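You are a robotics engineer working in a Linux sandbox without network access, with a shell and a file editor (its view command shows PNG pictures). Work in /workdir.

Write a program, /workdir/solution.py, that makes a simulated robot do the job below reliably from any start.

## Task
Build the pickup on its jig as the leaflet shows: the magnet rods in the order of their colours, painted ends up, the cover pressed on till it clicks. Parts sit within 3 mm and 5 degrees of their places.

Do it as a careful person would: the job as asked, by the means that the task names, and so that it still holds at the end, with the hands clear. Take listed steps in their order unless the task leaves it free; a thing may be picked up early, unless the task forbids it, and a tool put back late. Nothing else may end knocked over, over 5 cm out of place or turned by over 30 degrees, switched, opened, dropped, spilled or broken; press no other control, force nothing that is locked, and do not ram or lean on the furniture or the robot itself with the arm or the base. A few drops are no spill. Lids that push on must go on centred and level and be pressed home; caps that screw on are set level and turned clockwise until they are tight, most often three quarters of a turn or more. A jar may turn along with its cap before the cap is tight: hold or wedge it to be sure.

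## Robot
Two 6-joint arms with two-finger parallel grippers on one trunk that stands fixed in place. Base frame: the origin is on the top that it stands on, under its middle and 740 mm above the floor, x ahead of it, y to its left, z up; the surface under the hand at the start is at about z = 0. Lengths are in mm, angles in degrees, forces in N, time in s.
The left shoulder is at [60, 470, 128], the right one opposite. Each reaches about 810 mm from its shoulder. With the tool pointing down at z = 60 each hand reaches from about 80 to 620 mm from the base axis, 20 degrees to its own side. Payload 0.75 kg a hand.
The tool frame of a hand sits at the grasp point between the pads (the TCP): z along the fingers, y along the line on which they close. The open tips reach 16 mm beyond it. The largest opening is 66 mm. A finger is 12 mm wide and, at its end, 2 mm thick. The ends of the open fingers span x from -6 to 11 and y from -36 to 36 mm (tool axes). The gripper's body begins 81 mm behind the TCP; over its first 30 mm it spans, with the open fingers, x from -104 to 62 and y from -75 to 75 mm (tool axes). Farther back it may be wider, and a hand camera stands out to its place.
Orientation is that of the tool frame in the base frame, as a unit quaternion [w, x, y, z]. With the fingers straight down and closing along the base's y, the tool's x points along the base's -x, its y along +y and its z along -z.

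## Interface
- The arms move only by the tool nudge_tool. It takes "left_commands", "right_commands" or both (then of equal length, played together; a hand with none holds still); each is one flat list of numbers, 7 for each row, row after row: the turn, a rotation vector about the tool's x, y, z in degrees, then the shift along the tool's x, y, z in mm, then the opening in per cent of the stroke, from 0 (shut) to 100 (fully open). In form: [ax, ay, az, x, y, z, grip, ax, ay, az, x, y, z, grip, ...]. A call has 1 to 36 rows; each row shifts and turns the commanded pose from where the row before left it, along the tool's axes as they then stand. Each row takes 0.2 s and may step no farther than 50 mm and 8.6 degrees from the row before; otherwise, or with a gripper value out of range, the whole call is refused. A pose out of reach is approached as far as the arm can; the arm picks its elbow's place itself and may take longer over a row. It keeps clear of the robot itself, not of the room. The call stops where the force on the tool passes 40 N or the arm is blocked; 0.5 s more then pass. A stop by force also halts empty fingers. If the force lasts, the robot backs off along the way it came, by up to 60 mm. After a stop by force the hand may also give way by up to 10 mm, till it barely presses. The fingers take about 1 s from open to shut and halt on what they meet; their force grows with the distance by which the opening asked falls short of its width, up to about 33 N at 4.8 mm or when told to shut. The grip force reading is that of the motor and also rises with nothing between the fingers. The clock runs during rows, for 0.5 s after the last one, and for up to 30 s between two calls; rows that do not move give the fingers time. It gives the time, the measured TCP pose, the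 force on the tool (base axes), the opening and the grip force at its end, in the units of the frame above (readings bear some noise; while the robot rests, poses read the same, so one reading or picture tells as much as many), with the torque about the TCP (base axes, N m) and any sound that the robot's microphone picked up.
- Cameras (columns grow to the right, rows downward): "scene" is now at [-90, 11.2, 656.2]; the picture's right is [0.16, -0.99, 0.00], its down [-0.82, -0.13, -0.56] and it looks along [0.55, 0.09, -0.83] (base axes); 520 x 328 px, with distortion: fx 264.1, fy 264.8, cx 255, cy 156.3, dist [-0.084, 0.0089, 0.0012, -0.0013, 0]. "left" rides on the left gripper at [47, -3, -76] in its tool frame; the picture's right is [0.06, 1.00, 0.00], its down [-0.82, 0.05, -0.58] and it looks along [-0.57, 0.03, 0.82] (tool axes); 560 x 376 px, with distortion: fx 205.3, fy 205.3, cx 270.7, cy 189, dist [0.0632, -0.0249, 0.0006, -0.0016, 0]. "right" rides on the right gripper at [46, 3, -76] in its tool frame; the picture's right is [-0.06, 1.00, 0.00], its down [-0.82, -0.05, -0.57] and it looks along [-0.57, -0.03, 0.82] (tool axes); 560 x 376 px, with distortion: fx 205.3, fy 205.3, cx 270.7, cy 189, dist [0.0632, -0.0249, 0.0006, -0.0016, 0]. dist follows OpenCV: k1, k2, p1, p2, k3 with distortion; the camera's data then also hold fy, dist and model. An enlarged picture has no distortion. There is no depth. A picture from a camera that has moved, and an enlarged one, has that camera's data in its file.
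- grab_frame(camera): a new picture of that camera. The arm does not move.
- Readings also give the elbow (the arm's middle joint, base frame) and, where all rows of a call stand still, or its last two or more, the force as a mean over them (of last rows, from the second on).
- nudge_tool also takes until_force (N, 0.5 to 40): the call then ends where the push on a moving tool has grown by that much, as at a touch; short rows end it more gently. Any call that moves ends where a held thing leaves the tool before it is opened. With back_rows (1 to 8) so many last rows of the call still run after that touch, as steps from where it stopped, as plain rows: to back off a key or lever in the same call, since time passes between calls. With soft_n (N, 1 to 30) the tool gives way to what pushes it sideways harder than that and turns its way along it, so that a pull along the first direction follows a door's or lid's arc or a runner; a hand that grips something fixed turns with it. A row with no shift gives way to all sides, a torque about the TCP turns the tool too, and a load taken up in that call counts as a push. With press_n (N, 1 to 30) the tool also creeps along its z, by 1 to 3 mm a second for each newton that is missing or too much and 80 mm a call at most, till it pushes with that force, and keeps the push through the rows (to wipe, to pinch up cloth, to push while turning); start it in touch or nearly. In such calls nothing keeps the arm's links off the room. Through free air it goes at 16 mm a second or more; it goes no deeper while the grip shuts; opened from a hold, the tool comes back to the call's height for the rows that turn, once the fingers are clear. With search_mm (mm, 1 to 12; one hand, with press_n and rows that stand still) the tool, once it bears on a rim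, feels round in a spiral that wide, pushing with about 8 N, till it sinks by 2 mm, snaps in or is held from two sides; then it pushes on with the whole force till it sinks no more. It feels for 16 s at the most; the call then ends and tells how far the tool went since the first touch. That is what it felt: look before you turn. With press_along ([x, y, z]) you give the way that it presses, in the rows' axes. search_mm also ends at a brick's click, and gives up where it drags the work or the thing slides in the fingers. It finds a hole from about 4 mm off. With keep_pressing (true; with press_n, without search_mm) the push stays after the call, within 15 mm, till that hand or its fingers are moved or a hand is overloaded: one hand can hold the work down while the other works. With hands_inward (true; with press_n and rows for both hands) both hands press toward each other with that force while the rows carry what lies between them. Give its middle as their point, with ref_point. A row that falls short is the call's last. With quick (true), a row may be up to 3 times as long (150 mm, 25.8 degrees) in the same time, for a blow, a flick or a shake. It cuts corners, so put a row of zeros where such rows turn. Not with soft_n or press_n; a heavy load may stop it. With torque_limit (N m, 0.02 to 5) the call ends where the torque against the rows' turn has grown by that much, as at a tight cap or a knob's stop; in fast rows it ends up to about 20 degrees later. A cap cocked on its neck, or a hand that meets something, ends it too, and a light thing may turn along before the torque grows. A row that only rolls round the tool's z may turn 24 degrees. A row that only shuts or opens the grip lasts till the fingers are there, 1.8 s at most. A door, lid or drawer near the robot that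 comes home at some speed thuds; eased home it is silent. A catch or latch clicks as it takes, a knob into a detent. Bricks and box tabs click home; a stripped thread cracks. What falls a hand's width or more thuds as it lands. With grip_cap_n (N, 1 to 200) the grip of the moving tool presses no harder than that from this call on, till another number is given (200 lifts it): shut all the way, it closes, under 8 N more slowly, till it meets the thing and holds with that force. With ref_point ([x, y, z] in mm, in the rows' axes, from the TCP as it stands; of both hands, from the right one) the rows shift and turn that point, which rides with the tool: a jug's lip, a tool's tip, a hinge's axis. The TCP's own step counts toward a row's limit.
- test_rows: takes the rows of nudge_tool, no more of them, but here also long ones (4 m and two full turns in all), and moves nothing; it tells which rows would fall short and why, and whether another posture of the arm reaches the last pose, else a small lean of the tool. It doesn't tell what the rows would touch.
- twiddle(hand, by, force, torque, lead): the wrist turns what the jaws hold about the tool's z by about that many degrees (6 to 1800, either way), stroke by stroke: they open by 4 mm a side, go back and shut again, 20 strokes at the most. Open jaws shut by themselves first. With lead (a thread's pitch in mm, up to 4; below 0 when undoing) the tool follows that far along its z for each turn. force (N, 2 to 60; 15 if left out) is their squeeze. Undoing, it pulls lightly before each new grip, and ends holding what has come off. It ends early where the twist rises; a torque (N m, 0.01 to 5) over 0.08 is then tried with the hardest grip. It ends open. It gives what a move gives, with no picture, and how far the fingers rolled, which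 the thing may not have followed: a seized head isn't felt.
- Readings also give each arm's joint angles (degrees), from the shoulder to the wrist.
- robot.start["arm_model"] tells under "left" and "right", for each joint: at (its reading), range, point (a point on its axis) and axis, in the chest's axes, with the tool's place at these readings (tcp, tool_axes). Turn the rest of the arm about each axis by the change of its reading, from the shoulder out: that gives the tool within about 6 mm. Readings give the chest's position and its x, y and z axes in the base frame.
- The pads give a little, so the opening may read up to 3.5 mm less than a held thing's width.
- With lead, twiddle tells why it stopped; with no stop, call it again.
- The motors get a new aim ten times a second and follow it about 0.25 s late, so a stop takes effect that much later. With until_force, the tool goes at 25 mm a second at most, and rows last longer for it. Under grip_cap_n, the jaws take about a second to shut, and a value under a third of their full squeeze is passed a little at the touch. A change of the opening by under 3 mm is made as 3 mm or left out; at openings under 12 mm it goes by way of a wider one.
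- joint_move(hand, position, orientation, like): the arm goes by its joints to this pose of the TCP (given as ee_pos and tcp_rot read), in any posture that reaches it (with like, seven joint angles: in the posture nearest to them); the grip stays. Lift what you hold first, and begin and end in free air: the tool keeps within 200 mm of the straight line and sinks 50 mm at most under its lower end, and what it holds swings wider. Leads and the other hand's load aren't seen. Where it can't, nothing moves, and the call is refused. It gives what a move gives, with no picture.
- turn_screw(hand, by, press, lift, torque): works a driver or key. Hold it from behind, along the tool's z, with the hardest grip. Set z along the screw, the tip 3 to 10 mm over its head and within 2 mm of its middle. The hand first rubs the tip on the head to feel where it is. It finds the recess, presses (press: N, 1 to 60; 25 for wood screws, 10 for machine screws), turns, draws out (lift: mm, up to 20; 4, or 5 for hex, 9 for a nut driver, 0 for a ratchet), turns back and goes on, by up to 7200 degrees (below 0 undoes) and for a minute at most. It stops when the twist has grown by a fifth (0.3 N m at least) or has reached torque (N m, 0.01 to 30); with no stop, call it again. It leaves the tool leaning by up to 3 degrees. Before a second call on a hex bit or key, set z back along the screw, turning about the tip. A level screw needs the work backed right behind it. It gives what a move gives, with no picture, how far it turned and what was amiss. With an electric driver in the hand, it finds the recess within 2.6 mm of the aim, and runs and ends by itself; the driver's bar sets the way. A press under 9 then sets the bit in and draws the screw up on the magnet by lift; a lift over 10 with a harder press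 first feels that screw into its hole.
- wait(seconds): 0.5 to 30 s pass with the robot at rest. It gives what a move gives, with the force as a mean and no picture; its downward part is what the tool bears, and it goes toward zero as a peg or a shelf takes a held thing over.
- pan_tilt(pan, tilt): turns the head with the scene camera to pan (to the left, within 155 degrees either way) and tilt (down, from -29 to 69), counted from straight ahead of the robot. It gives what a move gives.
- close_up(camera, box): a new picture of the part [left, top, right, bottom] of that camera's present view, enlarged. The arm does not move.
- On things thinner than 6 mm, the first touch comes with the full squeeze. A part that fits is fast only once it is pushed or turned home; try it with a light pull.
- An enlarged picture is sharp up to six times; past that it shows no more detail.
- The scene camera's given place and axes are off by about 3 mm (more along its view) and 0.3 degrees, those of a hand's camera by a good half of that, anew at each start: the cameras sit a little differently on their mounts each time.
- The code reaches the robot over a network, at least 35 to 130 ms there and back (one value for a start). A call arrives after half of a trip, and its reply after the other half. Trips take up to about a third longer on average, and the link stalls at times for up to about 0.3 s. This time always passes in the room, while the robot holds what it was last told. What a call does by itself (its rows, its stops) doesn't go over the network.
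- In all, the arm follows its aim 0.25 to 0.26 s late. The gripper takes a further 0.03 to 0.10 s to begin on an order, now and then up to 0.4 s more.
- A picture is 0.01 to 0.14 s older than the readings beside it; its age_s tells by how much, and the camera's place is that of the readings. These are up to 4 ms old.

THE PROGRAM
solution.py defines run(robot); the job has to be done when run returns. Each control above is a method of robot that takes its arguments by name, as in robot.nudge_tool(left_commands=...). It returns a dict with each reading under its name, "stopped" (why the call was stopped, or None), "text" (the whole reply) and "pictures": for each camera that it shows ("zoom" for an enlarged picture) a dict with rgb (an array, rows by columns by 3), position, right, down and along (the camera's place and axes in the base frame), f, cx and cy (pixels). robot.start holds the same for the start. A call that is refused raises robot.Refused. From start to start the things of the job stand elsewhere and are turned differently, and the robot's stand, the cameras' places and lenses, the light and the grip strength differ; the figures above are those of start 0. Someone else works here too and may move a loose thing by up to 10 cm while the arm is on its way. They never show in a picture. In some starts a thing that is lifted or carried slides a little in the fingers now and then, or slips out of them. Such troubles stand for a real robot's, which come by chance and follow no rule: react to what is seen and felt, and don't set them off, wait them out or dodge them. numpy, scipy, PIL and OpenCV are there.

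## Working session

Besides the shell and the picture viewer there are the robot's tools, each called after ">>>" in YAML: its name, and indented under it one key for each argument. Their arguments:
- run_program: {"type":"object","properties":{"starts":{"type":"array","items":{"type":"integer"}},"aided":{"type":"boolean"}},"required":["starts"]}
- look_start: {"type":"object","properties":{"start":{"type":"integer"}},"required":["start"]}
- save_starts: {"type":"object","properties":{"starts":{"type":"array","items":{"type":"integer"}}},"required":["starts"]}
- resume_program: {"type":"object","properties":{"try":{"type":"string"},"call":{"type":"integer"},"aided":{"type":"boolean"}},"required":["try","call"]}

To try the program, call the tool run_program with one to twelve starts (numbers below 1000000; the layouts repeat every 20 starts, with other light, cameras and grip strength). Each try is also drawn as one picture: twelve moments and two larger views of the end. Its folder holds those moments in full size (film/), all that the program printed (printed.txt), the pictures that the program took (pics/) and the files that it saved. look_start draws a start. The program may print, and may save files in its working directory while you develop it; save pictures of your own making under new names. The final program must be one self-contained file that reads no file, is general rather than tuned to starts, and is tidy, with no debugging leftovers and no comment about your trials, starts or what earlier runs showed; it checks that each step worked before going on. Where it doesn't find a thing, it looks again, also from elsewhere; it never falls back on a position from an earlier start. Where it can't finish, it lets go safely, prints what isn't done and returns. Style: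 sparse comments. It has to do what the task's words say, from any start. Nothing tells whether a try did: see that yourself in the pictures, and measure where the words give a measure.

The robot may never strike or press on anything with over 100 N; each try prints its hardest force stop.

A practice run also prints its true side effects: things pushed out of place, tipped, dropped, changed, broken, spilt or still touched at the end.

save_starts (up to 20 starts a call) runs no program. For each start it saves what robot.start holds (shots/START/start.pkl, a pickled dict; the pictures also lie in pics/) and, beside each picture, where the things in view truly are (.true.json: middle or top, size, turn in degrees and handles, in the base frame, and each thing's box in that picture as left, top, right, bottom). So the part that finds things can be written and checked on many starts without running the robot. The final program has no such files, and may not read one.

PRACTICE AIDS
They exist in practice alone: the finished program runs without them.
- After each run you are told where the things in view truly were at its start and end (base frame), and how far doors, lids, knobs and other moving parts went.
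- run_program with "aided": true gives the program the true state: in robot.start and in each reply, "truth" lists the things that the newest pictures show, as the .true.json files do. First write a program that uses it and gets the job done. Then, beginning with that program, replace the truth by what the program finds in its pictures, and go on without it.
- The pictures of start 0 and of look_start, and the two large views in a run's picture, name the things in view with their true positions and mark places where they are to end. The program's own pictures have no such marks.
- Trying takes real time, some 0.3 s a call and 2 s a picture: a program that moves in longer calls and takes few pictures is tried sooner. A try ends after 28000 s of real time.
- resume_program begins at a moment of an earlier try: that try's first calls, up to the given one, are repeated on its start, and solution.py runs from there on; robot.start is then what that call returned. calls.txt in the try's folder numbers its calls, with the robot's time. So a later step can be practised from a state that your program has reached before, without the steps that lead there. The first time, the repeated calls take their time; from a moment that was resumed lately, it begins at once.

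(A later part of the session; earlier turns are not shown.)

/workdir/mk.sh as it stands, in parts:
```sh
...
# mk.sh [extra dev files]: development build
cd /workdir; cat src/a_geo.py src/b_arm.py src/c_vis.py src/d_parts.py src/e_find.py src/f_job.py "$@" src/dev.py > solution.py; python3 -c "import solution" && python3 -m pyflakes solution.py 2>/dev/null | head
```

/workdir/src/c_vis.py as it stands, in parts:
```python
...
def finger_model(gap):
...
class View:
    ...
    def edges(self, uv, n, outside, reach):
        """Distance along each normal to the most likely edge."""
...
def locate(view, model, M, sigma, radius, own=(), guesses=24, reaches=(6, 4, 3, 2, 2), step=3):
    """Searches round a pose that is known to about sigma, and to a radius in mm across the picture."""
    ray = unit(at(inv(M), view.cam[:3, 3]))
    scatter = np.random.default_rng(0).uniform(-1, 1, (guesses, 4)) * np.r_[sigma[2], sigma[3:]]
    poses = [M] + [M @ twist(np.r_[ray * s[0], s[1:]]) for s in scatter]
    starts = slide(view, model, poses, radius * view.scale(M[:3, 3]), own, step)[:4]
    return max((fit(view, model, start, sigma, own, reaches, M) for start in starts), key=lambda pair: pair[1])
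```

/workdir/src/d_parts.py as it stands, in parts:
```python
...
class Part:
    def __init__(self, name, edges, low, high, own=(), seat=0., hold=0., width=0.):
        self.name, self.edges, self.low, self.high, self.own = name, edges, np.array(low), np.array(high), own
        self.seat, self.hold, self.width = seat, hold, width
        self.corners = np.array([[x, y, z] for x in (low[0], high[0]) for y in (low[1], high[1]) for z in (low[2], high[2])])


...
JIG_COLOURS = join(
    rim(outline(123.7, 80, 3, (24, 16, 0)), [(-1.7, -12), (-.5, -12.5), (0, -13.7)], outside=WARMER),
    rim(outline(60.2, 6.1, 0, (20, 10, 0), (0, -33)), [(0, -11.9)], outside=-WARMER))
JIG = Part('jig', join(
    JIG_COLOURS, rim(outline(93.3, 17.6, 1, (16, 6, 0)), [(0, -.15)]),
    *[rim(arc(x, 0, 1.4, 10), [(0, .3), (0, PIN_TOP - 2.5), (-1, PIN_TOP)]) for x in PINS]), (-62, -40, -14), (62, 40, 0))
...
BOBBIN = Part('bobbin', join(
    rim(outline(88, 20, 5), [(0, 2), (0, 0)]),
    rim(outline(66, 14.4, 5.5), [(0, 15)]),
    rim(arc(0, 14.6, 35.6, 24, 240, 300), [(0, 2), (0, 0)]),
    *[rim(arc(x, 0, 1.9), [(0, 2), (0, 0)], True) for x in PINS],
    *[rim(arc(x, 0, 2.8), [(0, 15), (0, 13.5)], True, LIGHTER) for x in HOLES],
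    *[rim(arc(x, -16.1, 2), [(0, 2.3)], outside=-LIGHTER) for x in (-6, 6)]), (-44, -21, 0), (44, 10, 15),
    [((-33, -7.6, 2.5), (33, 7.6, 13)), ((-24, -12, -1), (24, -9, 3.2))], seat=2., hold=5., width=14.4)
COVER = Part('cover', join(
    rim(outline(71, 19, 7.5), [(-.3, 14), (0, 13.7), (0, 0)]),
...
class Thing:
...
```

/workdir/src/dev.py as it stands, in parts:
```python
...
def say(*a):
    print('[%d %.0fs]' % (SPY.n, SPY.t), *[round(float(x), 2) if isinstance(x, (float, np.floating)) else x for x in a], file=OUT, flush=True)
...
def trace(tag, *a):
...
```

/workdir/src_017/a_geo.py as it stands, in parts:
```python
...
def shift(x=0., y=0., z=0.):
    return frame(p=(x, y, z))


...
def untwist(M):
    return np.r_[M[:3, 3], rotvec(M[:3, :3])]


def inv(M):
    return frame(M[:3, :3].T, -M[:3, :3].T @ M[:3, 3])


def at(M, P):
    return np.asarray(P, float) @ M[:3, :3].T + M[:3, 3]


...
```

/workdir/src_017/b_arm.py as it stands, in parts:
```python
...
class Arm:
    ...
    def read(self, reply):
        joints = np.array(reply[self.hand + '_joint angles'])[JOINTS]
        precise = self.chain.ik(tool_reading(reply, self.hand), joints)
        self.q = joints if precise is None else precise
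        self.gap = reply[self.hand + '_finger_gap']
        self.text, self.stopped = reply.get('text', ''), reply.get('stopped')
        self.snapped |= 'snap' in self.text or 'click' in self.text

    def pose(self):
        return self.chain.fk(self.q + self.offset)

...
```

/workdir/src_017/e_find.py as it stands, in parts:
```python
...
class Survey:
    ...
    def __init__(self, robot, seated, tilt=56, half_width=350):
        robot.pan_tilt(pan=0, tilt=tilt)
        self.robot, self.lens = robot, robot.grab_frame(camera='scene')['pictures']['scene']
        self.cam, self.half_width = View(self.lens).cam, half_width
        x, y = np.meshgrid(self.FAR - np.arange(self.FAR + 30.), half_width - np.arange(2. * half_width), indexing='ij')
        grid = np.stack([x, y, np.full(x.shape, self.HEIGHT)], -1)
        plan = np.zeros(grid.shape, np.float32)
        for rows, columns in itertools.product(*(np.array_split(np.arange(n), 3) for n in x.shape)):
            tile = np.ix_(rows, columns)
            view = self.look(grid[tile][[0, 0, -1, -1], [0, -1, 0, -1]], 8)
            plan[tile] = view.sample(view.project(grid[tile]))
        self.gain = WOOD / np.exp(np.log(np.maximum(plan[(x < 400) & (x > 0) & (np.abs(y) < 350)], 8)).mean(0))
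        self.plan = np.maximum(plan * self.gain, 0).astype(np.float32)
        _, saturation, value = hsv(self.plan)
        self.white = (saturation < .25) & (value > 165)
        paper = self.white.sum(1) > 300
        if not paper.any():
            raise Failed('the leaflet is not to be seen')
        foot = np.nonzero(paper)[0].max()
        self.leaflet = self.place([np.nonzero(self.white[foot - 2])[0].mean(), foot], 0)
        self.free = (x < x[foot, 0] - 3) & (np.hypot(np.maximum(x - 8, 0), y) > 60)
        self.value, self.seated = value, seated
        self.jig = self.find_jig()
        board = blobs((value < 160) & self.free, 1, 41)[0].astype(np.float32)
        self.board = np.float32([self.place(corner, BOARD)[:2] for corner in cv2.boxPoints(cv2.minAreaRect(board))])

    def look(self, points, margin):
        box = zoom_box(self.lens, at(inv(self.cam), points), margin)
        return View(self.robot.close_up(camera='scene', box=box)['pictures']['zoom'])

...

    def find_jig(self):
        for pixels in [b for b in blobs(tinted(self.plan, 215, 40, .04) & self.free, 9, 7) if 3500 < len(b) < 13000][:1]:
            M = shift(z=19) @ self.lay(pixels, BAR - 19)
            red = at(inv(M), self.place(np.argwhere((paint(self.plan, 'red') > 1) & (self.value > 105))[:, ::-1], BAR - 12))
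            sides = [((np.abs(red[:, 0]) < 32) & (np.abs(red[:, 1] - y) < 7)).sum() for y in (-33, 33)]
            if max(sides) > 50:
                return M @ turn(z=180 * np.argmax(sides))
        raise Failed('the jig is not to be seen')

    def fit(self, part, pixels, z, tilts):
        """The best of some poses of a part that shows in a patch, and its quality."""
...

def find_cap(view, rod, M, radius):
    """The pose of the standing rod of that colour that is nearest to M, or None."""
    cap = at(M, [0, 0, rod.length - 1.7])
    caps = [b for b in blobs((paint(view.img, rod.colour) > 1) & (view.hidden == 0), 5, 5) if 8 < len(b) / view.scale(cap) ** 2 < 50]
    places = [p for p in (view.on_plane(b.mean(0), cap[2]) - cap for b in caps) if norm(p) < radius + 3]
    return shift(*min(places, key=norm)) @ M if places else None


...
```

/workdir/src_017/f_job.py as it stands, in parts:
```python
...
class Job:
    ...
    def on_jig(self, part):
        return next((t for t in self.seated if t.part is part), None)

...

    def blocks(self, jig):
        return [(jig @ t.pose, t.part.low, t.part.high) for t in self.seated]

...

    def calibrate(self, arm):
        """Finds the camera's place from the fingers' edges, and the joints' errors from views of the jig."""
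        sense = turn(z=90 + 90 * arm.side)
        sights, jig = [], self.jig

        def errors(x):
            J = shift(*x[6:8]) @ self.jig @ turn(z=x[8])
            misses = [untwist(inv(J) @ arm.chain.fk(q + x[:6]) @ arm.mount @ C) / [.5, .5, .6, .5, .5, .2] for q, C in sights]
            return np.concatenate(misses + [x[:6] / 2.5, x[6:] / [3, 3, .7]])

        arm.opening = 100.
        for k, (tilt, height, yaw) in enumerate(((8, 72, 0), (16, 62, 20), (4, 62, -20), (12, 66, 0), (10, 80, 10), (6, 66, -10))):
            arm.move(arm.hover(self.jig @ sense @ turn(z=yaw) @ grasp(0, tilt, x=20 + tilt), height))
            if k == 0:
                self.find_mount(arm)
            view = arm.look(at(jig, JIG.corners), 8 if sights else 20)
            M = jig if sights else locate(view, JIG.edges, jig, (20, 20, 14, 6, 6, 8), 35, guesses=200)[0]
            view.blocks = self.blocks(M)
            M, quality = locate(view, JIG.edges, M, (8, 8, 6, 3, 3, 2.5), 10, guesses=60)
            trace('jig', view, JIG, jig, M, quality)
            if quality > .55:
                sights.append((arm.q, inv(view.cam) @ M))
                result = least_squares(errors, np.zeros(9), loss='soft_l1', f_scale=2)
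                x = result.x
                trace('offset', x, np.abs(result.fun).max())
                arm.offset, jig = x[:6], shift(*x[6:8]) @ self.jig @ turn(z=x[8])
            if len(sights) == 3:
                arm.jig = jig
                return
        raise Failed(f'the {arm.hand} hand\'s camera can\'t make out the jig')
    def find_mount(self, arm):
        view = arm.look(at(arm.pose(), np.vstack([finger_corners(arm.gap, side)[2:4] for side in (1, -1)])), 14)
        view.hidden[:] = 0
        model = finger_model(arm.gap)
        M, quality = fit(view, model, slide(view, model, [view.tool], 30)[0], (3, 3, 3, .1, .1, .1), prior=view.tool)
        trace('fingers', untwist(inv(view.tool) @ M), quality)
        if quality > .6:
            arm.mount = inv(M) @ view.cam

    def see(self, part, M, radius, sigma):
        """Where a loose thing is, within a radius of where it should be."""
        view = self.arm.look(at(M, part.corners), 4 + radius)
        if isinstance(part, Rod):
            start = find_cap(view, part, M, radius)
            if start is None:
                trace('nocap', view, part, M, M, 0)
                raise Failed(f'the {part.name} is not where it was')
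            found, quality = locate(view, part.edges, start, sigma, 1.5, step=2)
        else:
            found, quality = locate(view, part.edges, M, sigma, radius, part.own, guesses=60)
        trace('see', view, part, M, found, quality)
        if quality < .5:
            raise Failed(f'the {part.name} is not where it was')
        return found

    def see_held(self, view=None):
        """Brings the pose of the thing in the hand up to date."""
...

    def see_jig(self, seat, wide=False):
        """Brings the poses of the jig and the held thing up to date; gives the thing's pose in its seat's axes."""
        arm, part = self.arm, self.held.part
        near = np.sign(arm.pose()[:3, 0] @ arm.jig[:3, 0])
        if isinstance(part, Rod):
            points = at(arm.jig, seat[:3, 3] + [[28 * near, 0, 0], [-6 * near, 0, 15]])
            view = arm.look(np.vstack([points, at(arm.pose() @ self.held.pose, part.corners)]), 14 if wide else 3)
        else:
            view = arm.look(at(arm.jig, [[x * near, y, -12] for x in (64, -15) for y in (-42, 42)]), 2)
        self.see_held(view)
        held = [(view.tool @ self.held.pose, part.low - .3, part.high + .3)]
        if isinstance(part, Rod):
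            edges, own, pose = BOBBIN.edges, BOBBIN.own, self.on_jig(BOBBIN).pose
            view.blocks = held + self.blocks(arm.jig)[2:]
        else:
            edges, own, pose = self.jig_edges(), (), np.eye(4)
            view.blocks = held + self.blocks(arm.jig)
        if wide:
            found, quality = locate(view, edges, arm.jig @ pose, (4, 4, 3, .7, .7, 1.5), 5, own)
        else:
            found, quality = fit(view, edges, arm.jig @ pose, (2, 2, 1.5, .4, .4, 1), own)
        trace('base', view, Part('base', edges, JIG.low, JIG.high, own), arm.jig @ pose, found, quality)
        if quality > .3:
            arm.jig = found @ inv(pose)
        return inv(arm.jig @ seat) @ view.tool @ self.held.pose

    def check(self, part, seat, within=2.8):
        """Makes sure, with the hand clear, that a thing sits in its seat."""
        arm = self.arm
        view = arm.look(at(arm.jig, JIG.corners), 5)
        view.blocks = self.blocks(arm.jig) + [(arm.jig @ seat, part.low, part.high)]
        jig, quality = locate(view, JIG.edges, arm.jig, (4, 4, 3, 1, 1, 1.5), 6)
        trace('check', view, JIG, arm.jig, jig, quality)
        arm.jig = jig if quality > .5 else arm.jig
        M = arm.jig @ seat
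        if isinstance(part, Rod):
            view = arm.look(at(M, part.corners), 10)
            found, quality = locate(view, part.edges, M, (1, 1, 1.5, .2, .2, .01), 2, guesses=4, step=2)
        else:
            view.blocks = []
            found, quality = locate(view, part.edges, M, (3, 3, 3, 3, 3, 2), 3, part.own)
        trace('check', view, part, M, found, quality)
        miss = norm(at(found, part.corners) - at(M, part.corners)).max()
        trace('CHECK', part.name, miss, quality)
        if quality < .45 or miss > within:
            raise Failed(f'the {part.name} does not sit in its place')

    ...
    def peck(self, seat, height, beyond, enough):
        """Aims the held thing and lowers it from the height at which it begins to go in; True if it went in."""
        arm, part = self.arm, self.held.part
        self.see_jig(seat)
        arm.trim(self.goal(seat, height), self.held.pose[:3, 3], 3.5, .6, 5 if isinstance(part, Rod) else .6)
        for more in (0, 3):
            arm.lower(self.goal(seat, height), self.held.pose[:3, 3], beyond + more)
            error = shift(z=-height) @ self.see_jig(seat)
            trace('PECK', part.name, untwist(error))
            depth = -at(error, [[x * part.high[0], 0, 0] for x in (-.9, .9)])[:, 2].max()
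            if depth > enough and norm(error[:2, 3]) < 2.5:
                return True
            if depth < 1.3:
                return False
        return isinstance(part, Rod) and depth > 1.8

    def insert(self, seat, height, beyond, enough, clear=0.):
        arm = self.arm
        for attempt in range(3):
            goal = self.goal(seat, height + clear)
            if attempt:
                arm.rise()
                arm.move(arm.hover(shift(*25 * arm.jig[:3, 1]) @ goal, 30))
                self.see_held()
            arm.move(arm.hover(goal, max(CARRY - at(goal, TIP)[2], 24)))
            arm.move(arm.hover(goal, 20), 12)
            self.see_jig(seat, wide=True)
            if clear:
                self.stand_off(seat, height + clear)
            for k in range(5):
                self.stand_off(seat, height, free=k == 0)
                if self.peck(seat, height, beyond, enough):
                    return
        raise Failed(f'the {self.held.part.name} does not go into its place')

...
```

```bash
cd /workdir && python3 - <<'E'
p='src/d_parts.py';s=open(p).read()
s=s.replace('''    def __init__(self, name, edges, low, high, own=(), seat=0., hold=0., width=0.):
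        self.name, self.edges, self.low, self.high, self.own = name, edges, np.array(low), np.array(high), own
''','''    """A kind of part: its edges, its box, the boxes that hide its own edges and those that hide other things."""

    def __init__(self, name, edges, low, high, own=(), solids=None, seat=0., hold=0., width=0.):
        self.name, self.edges, self.low, self.high, self.own = name, edges, np.array(low), np.array(high), own
        self.solids = np.array(solids or [(low, high)], float)
''')
s=s.replace("((-24, -12, -1), (24, -9, 3.2))], seat=2.","((-24, -12, -1), (24, -9, 3.2))],\n    [((-44, -10, 0), (44, 10, 2)), ((-33, -7.6, 2), (33, 7.6, 15)), ((-21, -21, 0), (21, -10, 2))], seat=2.")
open(p,'w').write(s)

p='src/e_find.py';s=open(p).read()
s=s.replace('''def find_cap(view''','''def find_jig(view, M, seated, sigma, radius):
    """The jig's pose in a hand camera's view: first by its colours, which nothing else shares, then by all its edges."""
    own = [box + t.pose[:3, 3] for t in seated for box in t.part.solids]
    rough = locate(view, JIG_COLOURS, M, sigma, radius, own, reaches=(48, 32, 20, 12, 8, 5, 3, 2))[0]
    return fit(view, JIG.edges, rough, sigma, own, (2, 2), M)


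def find_cap(view''')
s=s.replace("self.jig = self.find_jig()","self.jig = self.place_jig()").replace("    def find_jig(self):","    def place_jig(self):")
open(p,'w').write(s)

p='src/f_job.py';s=open(p).read()
a=s.index("    def blocks(self, jig):");b=s.index("    def calibrate(")
s=s[:a]+s[b:]
s=s.replace('''        sights, jig = [], self.jig
''','''        sights, jig, mounted = [], self.jig, False
''')
a=s.index("            if k == 0:\n");b=s.index("            trace('jig'")
s=s[:a]+'''            mounted = mounted or self.find_mount(arm)
            view = arm.look(at(jig, JIG.corners), 8 if sights else 20)
            M, quality = find_jig(view, jig, self.seated, (20, 20, 14, 6, 6, 8), 35)
'''+s[b:]
s=s.replace("for k, (tilt, height, yaw) in enumerate(((8, 72, 0), (16, 62, 20), (4, 62, -20), (12, 66, 0), (10, 80, 10), (6, 66, -10))):","for tilt, height, yaw in (8, 72, 0), (16, 62, 20), (4, 62, -20), (12, 66, 0), (10, 80, 10), (6, 66, -10):")
s=s.replace("            if quality > .55:\n                sights","            if mounted and quality > .55:\n                sights")
a=s.index("        model = finger_model(arm.gap)");b=s.index("    def see(self")
s=s[:a]+'''        M, quality = locate(view, finger_model(arm.gap), view.tool, (6, 6, 8, .1, .1, .1), 10, reaches=(8, 6, 4, 3, 2, 2))
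        trace('fingers', untwist(inv(view.tool) @ M), quality)
        if quality > .6:
            arm.mount = inv(M) @ view.cam
        return quality > .6

'''+s[b:]
a=s.index("    def see_jig(");b=s.index("    def check(")
s=s[:a]+'''    def hide_held(self, view):
        view.blocks = [(view.tool @ self.held.pose, low - .3, high + .3) for low, high in self.held.part.solids]

    def see_jig(self):
        """Brings the poses of the jig and the held thing up to date."""
        arm = self.arm
        near = np.sign(arm.pose()[:3, 0] @ arm.jig[:3, 0])
        view = arm.look(at(arm.jig, [[x * near, y, -12] for x in (64, -15) for y in (-42, 42)]), 2)
        if not isinstance(self.held.part, Rod):
            self.see_held(view)
        self.hide_held(view)
        found, quality = find_jig(view, arm.jig, self.seated, (5, 5, 4, 1, 1, 2), 8)
        trace('base', view, JIG, arm.jig, found, quality)
        arm.jig = found if quality > .5 else arm.jig

    def see_hole(self, seat):
        """The same from close up, for a rod and the bobbin."""
        arm, bobbin = self.arm, self.on_jig(BOBBIN).pose
        near = np.sign(arm.pose()[:3, 0] @ arm.jig[:3, 0])
        points = at(arm.jig, seat[:3, 3] + [[28 * near, 0, 0], [-6 * near, 0, 15]])
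        view = arm.look(np.vstack([points, at(arm.pose() @ self.held.pose, self.held.part.corners)]), 3)
        self.see_held(view)
        self.hide_held(view)
        view.blocks += [(arm.jig @ t.pose, t.part.low, t.part.high) for t in self.seated if isinstance(t.part, Rod)]
        found, quality = locate(view, BOBBIN.edges, arm.jig @ bobbin, (2, 2, 1.5, .4, .4, 1), 2, BOBBIN.own, 8)
        trace('hole', view, BOBBIN, arm.jig @ bobbin, found, quality)
        arm.jig = found @ inv(bobbin) if quality > .3 else arm.jig

    def measure(self, seat):
        """The held thing's pose in its seat's axes."""
        if isinstance(self.held.part, Rod):
            self.see_hole(seat)
        else:
            self.see_jig()
        return inv(self.arm.jig @ seat) @ self.arm.pose() @ self.held.pose

'''+s[b:]
s=s.replace('''        view.blocks = self.blocks(arm.jig) + [(arm.jig @ seat, part.low, part.high)]
        jig, quality = locate(view, JIG.edges, arm.jig, (4, 4, 3, 1, 1, 1.5), 6)
''','''        jig, quality = find_jig(view, arm.jig, self.seated + [Thing(part, seat)], (5, 5, 4, 1.5, 1.5, 2), 8)
''')
s=s.replace("            view.blocks = []\n","")
s=s.replace("        self.see_jig(seat)\n        arm.trim","        self.measure(seat)\n        arm.trim")
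s=s.replace("shift(z=-height) @ self.see_jig(seat)","shift(z=-height) @ self.measure(seat)")
s=s.replace("self.see_jig(seat, wide=True)","self.see_jig()")
open(p,'w').write(s)
E
./mk.sh; grep -n "blocks\|see_jig" src/f_job.py; cat rep.py
```

```text
148:        view.blocks = [(view.tool @ self.held.pose, low - .3, high + .3) for low, high in self.held.part.solids]
150:    def see_jig(self):
170:        view.blocks += [(arm.jig @ t.pose, t.part.low, t.part.high) for t in self.seated if isinstance(t.part, Rod)]
180:            self.see_jig()
267:            self.see_jig()
import sys,glob,re
import numpy as np
pk={}
for d in sorted(glob.glob(sys.argv[1]+'_start*')):
    b=open(d+'/brief.txt').read().split('\n');s=open(d+'/say.txt').read().split('\n')
    seq=''
    for l in b:
        w=l.split()
        if len(w)<2: continue
        if w[1]=='PLAN': seq+=' '+w[2][:2]+':'
        if w[1]=='PECK': seq+='.'
        if w[1]=='PRESS': seq+='P' if 'True' in l else 'p'
        if w[1]=='FAILED': seq+=' [%s %s]'%(w[0],' '.join(w[2:])[:70])
        if w[1].isupper() and w[1] not in('PLAN','PECK','PRESS','FAILED','CHECK','SURVEY'): seq+=' <%s %s>'%(w[0],' '.join(w[1:])[:40])
        if w[0]=='END': seq+=' END '+w[2]
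    print(d[5:],seq,open(d+'/printed.txt').read().strip()[-200:])
    for l in s:
        if '] held' in l:
            v=[float(x) for x in l.split('[')[2].split(']')[0].split()]
            if sum(x*x for x in v[:3])>float(sys.argv[2] if len(sys.argv)>2 else 2.2)**2: print('      ',l)
        if '!!' in l and 'heard: snap' not in l: print('      ',l[:200])
```

>>> run_program:
  starts: [120,121,122,123,124,125,126,127,128,129,130,131]

```text
start 120: the program ran to its end; ended at 394 s after 289 calls; force stops 0; side effects: none; picture: runs/018_start120/film.png
truly, at the start (base frame, mm): copper base plate middle [230.0, 210.0, 19.0], turned -90.0 degrees; wound bobbin middle [309.0, 248.0, 17.0], turned 111.0 degrees; short magnet rod middle [383.0, 50.0, 18.0], turned -156.0 degrees; medium magnet rod middle [216.0, 93.0, 19.0], turned 142.0 degrees; long magnet rod middle [240.0, -176.0, 20.0], turned -90.0 degrees; long magnet rod middle [300.0, -80.0, 20.0], turned -90.0 degrees; medium magnet rod middle [269.0, -249.0, 10.0], turned -146.0 degrees; white pickup cover middle [413.0, 196.0, 16.0], turned 135.0 degrees; pickup jig middle [275.0, 40.0, 26.0], turned -90.0 degrees; brown parts board middle [295.0, 40.0, 9.0], turned -90.0 degrees; pickup leaflet middle [560.0, 40.0, 133.0], turned -90.0 degrees
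truly, at the end (base frame, mm): copper base plate middle [275.0, 39.0, 36.0], turned -90.0 degrees; wound bobbin middle [270.0, 40.0, 45.0], turned -90.0 degrees; short magnet rod middle [275.0, 24.0, 46.0], turned 172.0 degrees; medium magnet rod middle [275.0, 13.0, 47.0], turned 96.0 degrees; long magnet rod middle [275.0, 45.0, 48.0], turned -65.0 degrees; long magnet rod middle [275.0, 34.0, 48.0], turned -60.0 degrees; short magnet rod middle [275.0, 65.0, 46.0], turned 62.0 degrees; medium magnet rod middle [275.0, 55.0, 47.0], turned -102.0 degrees; white pickup cover middle [275.0, 40.0, 47.0], turned 91.0 degrees; pickup jig middle [275.0, 39.0, 26.0], turned -90.0 degrees; brown parts board middle [295.0, 40.0, 9.0], turned -90.0 degrees; pickup leaflet middle [560.0, 40.0, 133.0], turned -90.0 degrees

start 121: the program ran to its end; ended at 381 s after 270 calls; force stops 0; side effects: none; picture: runs/018_start121/film.png
truly, at the start (base frame, mm): copper base plate middle [130.0, 210.0, 19.0], turned -90.0 degrees; wound bobbin middle [295.0, 79.0, 17.0], turned -60.0 degrees; short magnet rod middle [253.0, -39.0, 18.0], turned -179.0 degrees; short magnet rod middle [261.0, -228.0, 18.0], turned -27.0 degrees; white pickup cover middle [196.0, 256.0, 16.0], turned 28.0 degrees; pickup leaflet middle [463.0, 27.0, 133.0], turned -89.0 degrees; brown parts board middle [195.0, 40.0, 9.0], turned -90.0 degrees; pickup jig middle [175.0, 40.0, 26.0], turned -90.0 degrees
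truly, at the end (base frame, mm): copper base plate middle [175.0, 39.0, 36.0], turned -90.0 degrees; wound bobbin middle [170.0, 39.0, 45.0], turned -90.0 degrees; short magnet rod middle [175.0, 23.0, 46.0], turned -135.0 degrees; medium magnet rod middle [175.0, 13.0, 47.0], turned -63.0 degrees; long magnet rod middle [175.0, 44.0, 48.0], turned -84.0 degrees; long magnet rod middle [175.0, 34.0, 48.0], turned -75.0 degrees; short magnet rod middle [175.0, 65.0, 46.0], turned 18.0 degrees; medium magnet rod middle [175.0, 55.0, 47.0], turned 77.0 degrees; white pickup cover middle [176.0, 39.0, 47.0], turned 90.0 degrees; pickup leaflet middle [463.0, 27.0, 133.0], turned -89.0 degrees; pickup jig middle [175.0, 39.0, 26.0], turned -90.0 degrees; brown parts board middle [195.0, 40.0, 9.0], turned -90.0 degrees

start 122: the program ran to its end; ended at 422 s after 295 calls; force stops 0; side effects: none; picture: runs/018_start122/film.png
truly, at the start (base frame, mm): copper base plate middle [230.0, 210.0, 19.0], turned -90.0 degrees; wound bobbin middle [306.0, 241.0, 17.0], turned 69.0 degrees; short magnet rod middle [406.0, 137.0, 18.0], turned -42.0 degrees; medium magnet rod middle [218.0, 41.0, 19.0], turned 60.0 degrees; long magnet rod middle [240.0, -176.0, 20.0], turned -90.0 degrees; long magnet rod middle [300.0, -80.0, 20.0], turned -90.0 degrees; short magnet rod middle [201.0, -48.0, 18.0], turned -9.0 degrees; medium magnet rod middle [228.0, -224.0, 19.0], turned -105.0 degrees; white pickup cover middle [391.0, -87.0, 16.0], turned -142.0 degrees; pickup leaflet middle [546.0, 75.0, 133.0], turned -91.0 degrees; pickup jig middle [275.0, 40.0, 26.0], turned -90.0 degrees; brown parts board middle [295.0, 40.0, 9.0], turned -90.0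 degrees
truly, at the end (base frame, mm): copper base plate middle [275.0, 40.0, 36.0], turned -90.0 degrees; wound bobbin middle [270.0, 41.0, 45.0], turned -90.0 degrees; short magnet rod middle [275.0, 67.0, 46.0], turned -79.0 degrees; medium magnet rod middle [275.0, 15.0, 47.0], turned 118.0 degrees; long magnet rod middle [275.0, 46.0, 48.0], turned -60.0 degrees; long magnet rod middle [275.0, 36.0, 48.0], turned -61.0 degrees; short magnet rod middle [275.0, 25.0, 46.0], turned 41.0 degrees; medium magnet rod middle [275.0, 56.0, 47.0], turned -74.0 degrees; white pickup cover middle [275.0, 41.0, 47.0], turned -91.0 degrees; pickup jig middle [275.0, 41.0, 26.0], turned -90.0 degrees; brown parts board middle [295.0, 40.0, 9.0], turned -90.0 degrees; pickup leaflet middle [546.0, 75.0, 133.0], turned -91.0 degrees

start 123: the program ran to its end; ended at 430 s after 314 calls; force stops 1, the hardest at 43 N; side effects: none; picture: runs/018_start123/film.png
truly, at the start (base frame, mm): copper base plate middle [130.0, 210.0, 19.0], turned -90.0 degrees; wound bobbin middle [274.0, 241.0, 17.0], turned -172.0 degrees; short magnet rod middle [255.0, -151.0, 18.0], turned -19.0 degrees; long magnet rod middle [200.0, -80.0, 20.0], turned -90.0 degrees; white pickup cover middle [296.0, 160.0, 16.0], turned -132.0 degrees; pickup leaflet middle [454.0, 102.0, 133.0], turned -89.0 degrees; brown parts board middle [195.0, 40.0, 9.0], turned -90.0 degrees; pickup jig middle [175.0, 40.0, 26.0], turned -90.0 degrees
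truly, at the end (base frame, mm): copper base plate middle [175.0, 39.0, 36.0], turned -90.0 degrees; wound bobbin middle [170.0, 39.0, 45.0], turned -90.0 degrees; short magnet rod middle [175.0, 24.0, 46.0], turned 14.0 degrees; medium magnet rod middle [175.0, 13.0, 47.0], turned -50.0 degrees; long magnet rod middle [175.0, 45.0, 48.0], turned -77.0 degrees; long magnet rod middle [175.0, 34.0, 48.0], turned -73.0 degrees; short magnet rod middle [175.0, 65.0, 46.0], turned 110.0 degrees; medium magnet rod middle [175.0, 55.0, 47.0], turned 152.0 degrees; white pickup cover middle [175.0, 39.0, 47.0], turned 91.0 degrees; pickup leaflet middle [454.0, 102.0, 133.0], turned -89.0 degrees; pickup jig middle [175.0, 40.0, 26.0], turned -90.0 degrees; brown parts board middle [195.0, 40.0, 9.0], turned -90.0 degrees

start 124: the program ran to its end; ended at 414 s after 292 calls; force stops 0; side effects: none; picture: runs/018_start124/film.png
truly, at the start (base frame, mm): copper base plate middle [230.0, 210.0, 19.0], turned -90.0 degrees; wound bobbin middle [288.0, 255.0, 17.0], turned -81.0 degrees; short magnet rod middle [392.0, 139.0, 18.0], turned 47.0 degrees; medium magnet rod middle [205.0, 103.0, 19.0], turned -26.0 degrees; long magnet rod middle [240.0, -176.0, 20.0], turned -90.0 degrees; long magnet rod middle [300.0, -80.0, 20.0], turned -90.0 degrees; white pickup cover middle [366.0, -83.0, 16.0], turned -173.0 degrees; pickup jig middle [275.0, 40.0, 26.0], turned -90.0 degrees; brown parts board middle [295.0, 40.0, 9.0], turned -90.0 degrees; pickup leaflet middle [558.0, 11.0, 133.0], turned -89.0 degrees
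truly, at the end (base frame, mm): copper base plate middle [275.0, 41.0, 36.0], turned -90.0 degrees; wound bobbin middle [270.0, 41.0, 45.0], turned -90.0 degrees; short magnet rod middle [276.0, 25.0, 46.0], turned 14.0 degrees; medium magnet rod middle [276.0, 56.0, 47.0], turned -49.0 degrees; long magnet rod middle [276.0, 46.0, 48.0], turned -59.0 degrees; long magnet rod middle [276.0, 36.0, 48.0], turned -58.0 degrees; short magnet rod middle [276.0, 67.0, 46.0], turned -17.0 degrees; medium magnet rod middle [276.0, 15.0, 47.0], turned -111.0 degrees; white pickup cover middle [275.0, 41.0, 47.0], turned 90.0 degrees; pickup jig middle [275.0, 41.0, 26.0], turned -90.0 degrees; brown parts board middle [295.0, 40.0, 9.0], turned -90.0 degrees; pickup leaflet middle [558.0, 11.0, 133.0], turned -89.0 degrees

start 125: the program ran to its end; ended at 403 s after 292 calls; force stops 0; side effects: none; picture: runs/018_start125/film.png
truly, at the start (base frame, mm): copper base plate middle [130.0, 210.0, 19.0], turned -90.0 degrees; wound bobbin middle [202.0, 204.0, 17.0], turned -130.0 degrees; short magnet rod middle [271.0, 82.0, 18.0], turned 147.0 degrees; medium magnet rod middle [283.0, -225.0, 19.0], turned -37.0 degrees; long magnet rod middle [200.0, -80.0, 20.0], turned -90.0 degrees; short magnet rod middle [256.0, -253.0, 9.0], turned 140.0 degrees; white pickup cover middle [285.0, 255.0, 16.0], turned 132.0 degrees; pickup leaflet middle [450.0, 97.0, 133.0], turned -88.0 degrees; pickup jig middle [175.0, 40.0, 26.0], turned -90.0 degrees; brown parts board middle [195.0, 40.0, 9.0], turned -90.0 degrees
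truly, at the end (base frame, mm): copper base plate middle [175.0, 39.0, 36.0], turned -90.0 degrees; wound bobbin middle [170.0, 39.0, 45.0], turned -90.0 degrees; short magnet rod middle [176.0, 24.0, 46.0], turned 105.0 degrees; medium magnet rod middle [176.0, 13.0, 47.0], turned 17.0 degrees; long magnet rod middle [176.0, 44.0, 48.0], turned -75.0 degrees; long magnet rod middle [176.0, 34.0, 48.0], turned -75.0 degrees; short magnet rod middle [176.0, 65.0, 46.0], turned -165.0 degrees; medium magnet rod middle [176.0, 55.0, 47.0], turned -135.0 degrees; white pickup cover middle [175.0, 39.0, 47.0], turned 91.0 degrees; pickup leaflet middle [450.0, 97.0, 133.0], turned -88.0 degrees; pickup jig middle [175.0, 39.0, 26.0], turned -90.0 degrees; brown parts board middle [195.0, 40.0, 9.0], turned -90.0 degrees

start 126: the program ran to its end; ended at 397 s after 288 calls; force stops 0; side effects: none; picture: runs/018_start126/film.png
truly, at the start (base frame, mm): copper base plate middle [230.0, 210.0, 19.0], turned -90.0 degrees; wound bobbin middle [371.0, 111.0, 17.0], turned 125.0 degrees; short magnet rod middle [347.0, -59.0, 18.0], turned -156.0 degrees; long magnet rod middle [240.0, -176.0, 20.0], turned -90.0 degrees; long magnet rod middle [300.0, -80.0, 20.0], turned -90.0 degrees; short magnet rod middle [181.0, -21.0, 18.0], turned 100.0 degrees; medium magnet rod middle [334.0, -200.0, 19.0], turned -108.0 degrees; white pickup cover middle [376.0, 246.0, 16.0], turned 100.0 degrees; pickup jig middle [275.0, 40.0, 26.0], turned -90.0 degrees; brown parts board middle [295.0, 40.0, 9.0], turned -90.0 degrees; pickup leaflet middle [551.0, 29.0, 133.0], turned -92.0 degrees
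truly, at the end (base frame, mm): copper base plate middle [276.0, 39.0, 36.0], turned -90.0 degrees; wound bobbin middle [270.0, 39.0, 45.0], turned -90.0 degrees; short magnet rod middle [275.0, 24.0, 46.0], turned 148.0 degrees; medium magnet rod middle [275.0, 55.0, 47.0], turned -97.0 degrees; long magnet rod middle [275.0, 44.0, 48.0], turned -61.0 degrees; long magnet rod middle [276.0, 34.0, 48.0], turned -57.0 degrees; short magnet rod middle [275.0, 65.0, 46.0], turned 75.0 degrees; medium magnet rod middle [275.0, 13.0, 47.0], turned -73.0 degrees; white pickup cover middle [276.0, 39.0, 47.0], turned -90.0 degrees; pickup jig middle [275.0, 39.0, 26.0], turned -90.0 degrees; brown parts board middle [295.0, 40.0, 9.0], turned -90.0 degrees; pickup leaflet middle [551.0, 29.0, 133.0], turned -92.0 degrees

start 127: the program ran to its end; ended at 378 s after 281 calls; force stops 0; side effects: none; picture: runs/018_start127/film.png
truly, at the start (base frame, mm): copper base plate middle [130.0, 210.0, 19.0], turned -90.0 degrees; wound bobbin middle [315.0, 6.0, 17.0], turned -61.0 degrees; long magnet rod middle [200.0, -80.0, 20.0], turned -90.0 degrees; white pickup cover middle [332.0, 258.0, 14.0], turned -106.0 degrees; pickup leaflet middle [460.0, 40.0, 133.0], turned -90.0 degrees; pickup jig middle [175.0, 40.0, 26.0], turned -90.0 degrees; brown parts board middle [195.0, 40.0, 9.0], turned -90.0 degrees
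truly, at the end (base frame, mm): copper base plate middle [175.0, 39.0, 36.0], turned -90.0 degrees; wound bobbin middle [170.0, 39.0, 45.0], turned -90.0 degrees; short magnet rod middle [175.0, 65.0, 46.0], turned 114.0 degrees; medium magnet rod middle [175.0, 13.0, 47.0], turned -114.0 degrees; long magnet rod middle [176.0, 44.0, 48.0], turned -84.0 degrees; long magnet rod middle [175.0, 34.0, 48.0], turned -75.0 degrees; short magnet rod middle [175.0, 23.0, 46.0], turned 21.0 degrees; medium magnet rod middle [175.0, 55.0, 47.0], turned 89.0 degrees; white pickup cover middle [175.0, 39.0, 47.0], turned 90.0 degrees; pickup leaflet middle [471.0, 39.0, 133.0], turned -92.0 degrees; pickup jig middle [175.0, 39.0, 26.0], turned -90.0 degrees; brown parts board middle [195.0, 40.0, 9.0], turned -90.0 degrees

start 128: the program ran to its end; ended at 424 s after 288 calls; force stops 0; side effects: none; picture: runs/018_start128/film.png
truly, at the start (base frame, mm): copper base plate middle [230.0, 160.0, 19.0], turned -90.0 degrees; wound bobbin middle [377.0, -73.0, 17.0], turned -42.0 degrees; short magnet rod middle [397.0, -206.0, 18.0], turned 1.0 degrees; long magnet rod middle [240.0, -226.0, 20.0], turned -90.0 degrees; long magnet rod middle [300.0, -130.0, 20.0], turned -90.0 degrees; short magnet rod middle [280.0, -163.0, 18.0], turned -77.0 degrees; medium magnet rod middle [320.0, -200.0, 19.0], turned 78.0 degrees; white pickup cover middle [407.0, 92.0, 16.0], turned 95.0 degrees; pickup jig middle [275.0, -10.0, 26.0], turned -90.0 degrees; brown parts board middle [295.0, -10.0, 9.0], turned -90.0 degrees; pickup leaflet middle [559.0, -38.0, 133.0], turned -87.0 degrees
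truly, at the end (base frame, mm): copper base plate middle [275.0, -11.0, 36.0], turned -90.0 degrees; wound bobbin middle [270.0, -11.0, 45.0], turned -90.0 degrees; short magnet rod middle [275.0, -27.0, 46.0], turned 45.0 degrees; medium magnet rod middle [275.0, -37.0, 47.0], turned -135.0 degrees; long magnet rod middle [275.0, -6.0, 48.0], turned -60.0 degrees; long magnet rod middle [275.0, -16.0, 48.0], turned -48.0 degrees; short magnet rod middle [275.0, 15.0, 46.0], turned -52.0 degrees; medium magnet rod middle [275.0, 4.0, 47.0], turned 123.0 degrees; white pickup cover middle [275.0, -11.0, 47.0], turned -90.0 degrees; pickup jig middle [275.0, -11.0, 26.0], turned -90.0 degrees; brown parts board middle [295.0, -10.0, 9.0], turned -90.0 degrees; pickup leaflet middle [559.0, -38.0, 133.0], turned -87.0 degrees

start 129: the program ran to its end; ended at 396 s after 290 calls; force stops 0; side effects: none; picture: runs/018_start129/film.png
truly, at the start (base frame, mm): copper base plate middle [230.0, 210.0, 19.0], turned -90.0 degrees; wound bobbin middle [374.0, -45.0, 17.0], turned -157.0 degrees; short magnet rod middle [360.0, 54.0, 18.0], turned -80.0 degrees; medium magnet rod middle [193.0, -92.0, 19.0], turned -174.0 degrees; long magnet rod middle [240.0, -176.0, 20.0], turned -90.0 degrees; long magnet rod middle [300.0, -80.0, 20.0], turned -90.0 degrees; short magnet rod middle [219.0, -105.0, 18.0], turned 71.0 degrees; medium magnet rod middle [267.0, -156.0, 19.0], turned 103.0 degrees; white pickup cover middle [295.0, 148.0, 16.0], turned -148.0 degrees; pickup leaflet middle [544.0, -8.0, 133.0], turned -90.0 degrees; pickup jig middle [275.0, 40.0, 26.0], turned -90.0 degrees; brown parts board middle [295.0, 40.0,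 9.0], turned -90.0 degrees
truly, at the end (base frame, mm): copper base plate middle [275.0, 40.0, 36.0], turned -90.0 degrees; wound bobbin middle [270.0, 39.0, 45.0], turned -90.0 degrees; short magnet rod middle [275.0, 24.0, 46.0], turned -43.0 degrees; medium magnet rod middle [275.0, 13.0, 47.0], turned 169.0 degrees; long magnet rod middle [275.0, 44.0, 48.0], turned -63.0 degrees; long magnet rod middle [275.0, 34.0, 48.0], turned -76.0 degrees; short magnet rod middle [275.0, 65.0, 46.0], turned 106.0 degrees; medium magnet rod middle [275.0, 55.0, 47.0], turned 140.0 degrees; white pickup cover middle [275.0, 39.0, 47.0], turned -90.0 degrees; pickup jig middle [275.0, 40.0, 26.0], turned -90.0 degrees; brown parts board middle [295.0, 40.0, 9.0], turned -90.0 degrees; pickup leaflet middle [544.0, -8.0, 133.0], turned -90.0 degrees

start 130: the program ran to its end; ended at 395 s after 296 calls; force stops 0; side effects: none; picture: runs/018_start130/film.png
truly, at the start (base frame, mm): copper base plate middle [180.0, 210.0, 19.0], turned -90.0 degrees; wound bobbin middle [322.0, 139.0, 17.0], turned 120.0 degrees; short magnet rod middle [385.0, 18.0, 9.0], turned -26.0 degrees; long magnet rod middle [250.0, -80.0, 20.0], turned -90.0 degrees; white pickup cover middle [349.0, 257.0, 16.0], turned 174.0 degrees; pickup leaflet middle [515.0, 31.0, 133.0], turned -89.0 degrees; pickup jig middle [225.0, 40.0, 26.0], turned -90.0 degrees; brown parts board middle [245.0, 40.0, 9.0], turned -90.0 degrees
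truly, at the end (base frame, mm): copper base plate middle [225.0, 39.0, 36.0], turned -90.0 degrees; wound bobbin middle [220.0, 39.0, 45.0], turned -90.0 degrees; short magnet rod middle [226.0, 24.0, 46.0], turned -41.0 degrees; medium magnet rod middle [225.0, 13.0, 47.0], turned -90.0 degrees; long magnet rod middle [225.0, 45.0, 48.0], turned -62.0 degrees; long magnet rod middle [226.0, 34.0, 48.0], turned -68.0 degrees; short magnet rod middle [226.0, 65.0, 46.0], turned -165.0 degrees; medium magnet rod middle [225.0, 55.0, 47.0], turned 68.0 degrees; white pickup cover middle [225.0, 39.0, 47.0], turned 90.0 degrees; pickup jig middle [225.0, 40.0, 26.0], turned -90.0 degrees; brown parts board middle [245.0, 40.0, 9.0], turned -90.0 degrees; pickup leaflet middle [515.0, 31.0, 133.0], turned -89.0 degrees

start 131: the program ran to its end; ended at 408 s after 300 calls; force stops 0; side effects: none; picture: runs/018_start131/film.png
truly, at the start (base frame, mm): copper base plate middle [180.0, 110.0, 19.0], turned -90.0 degrees; wound bobbin middle [350.0, -59.0, 17.0], turned -107.0 degrees; short magnet rod middle [237.0, 23.0, 18.0], turned 125.0 degrees; medium magnet rod middle [165.0, -21.0, 19.0], turned -118.0 degrees; long magnet rod middle [190.0, -276.0, 20.0], turned -90.0 degrees; long magnet rod middle [250.0, -180.0, 20.0], turned -90.0 degrees; short magnet rod middle [167.0, -59.0, 18.0], turned -23.0 degrees; medium magnet rod middle [275.0, -245.0, 19.0], turned -56.0 degrees; white pickup cover middle [326.0, -157.0, 16.0], turned -147.0 degrees; pickup jig middle [225.0, -60.0, 26.0], turned -90.0 degrees; brown parts board middle [245.0, -60.0, 9.0], turned -90.0 degrees; pickup leaflet middle [507.0, -21.0, 133.0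], turned -88.0 degrees
truly, at the end (base frame, mm): copper base plate middle [225.0, -60.0, 36.0], turned -90.0 degrees; wound bobbin middle [220.0, -60.0, 45.0], turned -90.0 degrees; short magnet rod middle [225.0, -76.0, 46.0], turned 134.0 degrees; medium magnet rod middle [225.0, -86.0, 47.0], turned -86.0 degrees; long magnet rod middle [225.0, -55.0, 48.0], turned -122.0 degrees; long magnet rod middle [225.0, -65.0, 48.0], turned -67.0 degrees; short magnet rod middle [225.0, -34.0, 46.0], turned 42.0 degrees; medium magnet rod middle [225.0, -44.0, 47.0], turned -16.0 degrees; white pickup cover middle [225.0, -60.0, 47.0], turned -90.0 degrees; pickup jig middle [225.0, -60.0, 26.0], turned -90.0 degrees; brown parts board middle [245.0, -60.0, 9.0], turned -90.0 degrees; pickup leaflet middle [507.0, -21.0, 133.0], turned -88.0 degrees
```

```bash
cd /workdir; python3 rep.py runs/018; cp solution.py good_018.py; grep -B12 -A12 '!! nudge_tool .*force' runs/018_start123/say.txt | cut -c1-220 | head -60; cut -c1-200 runs/018_start127/brief.txt | grep -v 'PECK\|CHECK'
```

```text
018_start120  pl:. bo:. re:. re:. ye:. ye:. bl:.. bl:. co:.P END 394.0 
       [47 43s] held plate [ 0.73 -0.    2.3   0.18 -1.04  0.2 ] 0.65
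018_start121  pl:. bo:. re:. re:. ye:. ye:. bl:. bl:. co:.P END 380.7 
018_start122  pl:. bo:. re:. re:. ye:. ye:. bl:. bl:. co:..P END 422.0 
018_start123  pl:. bo:. re:... re:. ye:.. ye:. bl:. bl:. co:...P END 430.1 
       [308 421s]    !! nudge_tool None stops so far: 1, the hardest at 43 N
       [309 422s]    !! nudge_tool None stops so far: 1, the hardest at 43 N
       [310 424s]    !! nudge_tool None stops so far: 1, the hardest at 43 N
       [311 426s]    !! nudge_tool None stops so far: 1, the hardest at 43 N
       [312 427s]    !! joint_move None stops so far: 1, the hardest at 43 N
       [314 430s]    !! nudge_tool None stops so far: 1, the hardest at 43 N
018_start124  pl:.. bo:. re:. re:. ye:. ye:. bl:. bl:.. co:.P END 414.2 
       [46 46s] held plate [ 0.78  0.1   3.12 -0.03 -0.76  0.14] 0.64
018_start125  pl:.. bo:. re:. re:. ye:. ye:. bl:.. bl:. co:.P END 402.5 
018_start126  pl:. bo:. re:. re:. ye:. ye:. bl:. bl:. co:.P END 397.4 
018_start127  pl:. bo:. re:. re:. ye:. ye:. bl:. bl:. co:.P END 378.5 
018_start128  pl:. bo:. re:. re:. ye:. ye:. bl:. bl:. co:.P END 424.4 
       [48 46s] held plate [ 0.14  0.1   2.81  0.02 -0.33  0.06] 0.72
018_start129  pl:. bo:. re:. re:. ye:. ye:. bl:. bl:. co:.P END 395.8 
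       [44 39s] held plate [-0.05  0.04  2.39  0.19 -0.1   0.09] 0.7
       [77 88s] held bobbin [ 0.1  -0.05 -3.57  0.39 -0.42 -0.31] 0.63
018_start130  pl:. bo:. re:. re:.. ye:. ye:. bl:. bl:. co:.P END 394.6 
       [40 36s] held plate [ 0.83 -0.02  2.33 -0.04  0.82 -0.13] 0.65
018_start131  pl:. bo:. re:. re:. ye:. ye:. bl:. bl:. co:..P END 408.0 
       [283 383s] held cover [ 1.44 -0.03  2.45 -0.16 -7.15  0.17] 0.57
[297 405s] trim [0.44 0.19] 2.85 -0.49
[299 408s] held cover [ 1.13  0.02  0.47 -0.08 -6.77  0.33] 0.59
[299 408s] base jig [-0.46  0.29  0.14 -0.6  -0.29  0.14] 0.9
[299 408s] PECK cover [-2.36  0.21 -5.25  0.29 -7.35  0.9 ]
[301 410s] held cover [ 0.53 -0.01 -0.1  -0.28 -1.55  0.05] 0.82
[301 410s] base jig [ 0.18  0.12 -0.05  0.31  0.48 -0.16] 0.85
[301 410s] trim [-0.12 -0.75] 2.24 -0.42
[302 412s] trim [-0.91 -0.27] 2.6 -0.69
[303 413s] trim [ 0.44 -0.26] 2.22 -0.43
[305 417s] held cover [ 0.01 -0.03 -0.03 -0.08 -0.01 -0.01] 0.77
[305 417s] base jig [-0.34  0.3   0.09 -0.09 -0.27  0.13] 0.82
[305 417s] PECK cover [  0.26   0.95 -10.52   0.63  -2.34   0.54]
[307 420s]    !! nudge_tool stopped in row 5 (left hand): the force on the tool passed its limit at 43 N (the readings are from after the stop); the commanded pose is now the measured one heard: snap | stops so far: 1, t
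[307 420s] PRESS True
[308 421s]    !! nudge_tool None stops so far: 1, the hardest at 43 N
[309 422s]    !! nudge_tool None stops so far: 1, the hardest at 43 N
[310 424s]    !! nudge_tool None stops so far: 1, the hardest at 43 N
[311 426s]    !! nudge_tool None stops so far: 1, the hardest at 43 N
[312 427s]    !! joint_move None stops so far: 1, the hardest at 43 N
[313 427s] check jig [ 1.03 -0.24 -0.06  0.16  0.27 -0.03] 0.92
[313 427s] check cover [0.01 0.08 0.78 0.24 0.13 0.5 ] 0.78
[313 427s] CHECK cover 0.95 0.78
[314 430s]    !! nudge_tool None stops so far: 1, the hardest at 43 N
17 SURVEY red[278, 178, 9]0 red[84, 15, 9]0 yel[136, -202, 9]0 yel[112, 24, 9]0 blu[199, -79, 9]0 blu[139, -175, 9]0 pla[130, 211, 18]0 bob[318, 10, 9]0 cov[332, 259, 4]23
18 PLAN plate [130.5 211.3  18. ] 4.0 left 180.0 12 0 180.0
50 PLAN bobbin [318.1   9.6   9. ] 5.6 left 180.0 12 0 180.0
78 PLAN red rod [277.8 177.9   9. ] 4.0 left 120.0 12 0 180.0
102 PLAN red rod [84.5 14.7  9. ] 6.0 left 180.0 4 0 180.0
131 PLAN yellow rod [ 136.5 -201.5    9. ] 4.1 right -105.0 12 0 0.0
163 PLAN yellow rod [112.4  24.4   9. ] 5.3 right -90.0 12 0 0.0
191 PLAN blue rod [ 138.5 -174.6    9. ] 3.4 right -105.0 12 0 0.0
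221 PLAN blue rod [198.9 -78.8   9. ] 4.5 right -105.0 12 0 0.0
246 PLAN cover [332.4 259.4   3.6] 39.8 left 0.0 20 6 180.0
274 PRESS True
END 281 378.5
```

```bash
cd /workdir && cat > sl.py <<'E'
import glob,re,sys
import numpy as np
n={}
for d in sorted(glob.glob(sys.argv[1])):
    state=0;tot=0
    for l in open(d+'/say.txt'):
        if '] gap' in l: state=1;k=0;tot=np.zeros(6)
        if state and '] trim' in l:
            state=0;n[name]=n.get(name,0)+1
            if abs(tot[2])>1.6 or abs(tot[0])>1.6 or abs(tot[4])>4: print(d[5:],l.split(']')[0],name,tot.round(1))
        if state and '] held' in l:
            name=l.split('held ')[1].split(' [')[0]
            tot=tot+np.array([float(x) for x in l.split('[')[2].split(']')[0].split()])
print(n)
E
python3 sl.py 'runs/01[678]_*'; ls runs/015_start*/ | grep -v '^o0' | head -20; grep -h -i "slip\|left the\|fell\|thud\|heard" runs/015_*/say.txt | cut -c1-200 | head
```

```text
016_start100 [44 41s plate [ 0.9 -0.   2.1  0.1 -0.4  0.1]
016_start101 [43 39s plate [ 0.5 -0.   1.7  0.4 -0.3  0.1]
016_start102 [40 35s plate [ 1.9  0.2  0.5 -0.6  0.3  0.3]
016_start103 [112 148s red rod [-1.7  0.1 -0.4  0.   1.2  0. ]
016_start103 [149 200s red rod [-3.4 -0.2  2.2  0.   1.   0. ]
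016_start104 [251 346s blue rod [-2.9 -0.1  0.2  0.   0.8  0. ]
016_start107 [222 275s yellow rod [-0.6  0.   2.1 -0.   2.4  0. ]
017_start105 [186 247s yellow rod [-1.9  0.   0.3  0.   1.8  0. ]
017_start113 [43 42s plate [-0.3 -0.1 -1.7 -0.2  0.9  0.2]
018_start120 [71 78s bobbin [ 0.1 -0.  -1.7 -0.   0.8 -0. ]
018_start121 [259 362s cover [ 0.2  0.  -1.6  0.  -0.7  0.2]
018_start129 [44 39s plate [0.1 0.  2.1 0.5 0.5 0. ]
018_start129 [79 90s bobbin [ 0.2  0.1 -5.4  0.1 -0.7 -0.2]
018_start130 [40 36s plate [ 0.6  0.   1.8 -0.   0.8 -0. ]
{'plate': 30, 'bobbin': 30, 'red rod': 61, 'yellow rod': 56, 'blue rod': 56, 'cover': 28}
runs/015_start0/:
brief.txt
calls.txt
film
film.png
log.pkl
pics
printed.txt
say.txt
solution.py

runs/015_start12/:
brief.txt
calls.txt
film
film.png
log.pkl
pics
printed.txt
say.txt
[66 96s]    !! nudge_tool stopped in row 3 (right hand): the held thing left the tool; the commanded pose is now the measured one stopped in row 3 (right hand): the held thing left the tool; the comma
[66 96s] FAILED the right arm was stopped (stopped in row 3 (right hand): the held thing left the tool; the commanded pose is now the measured one)
```

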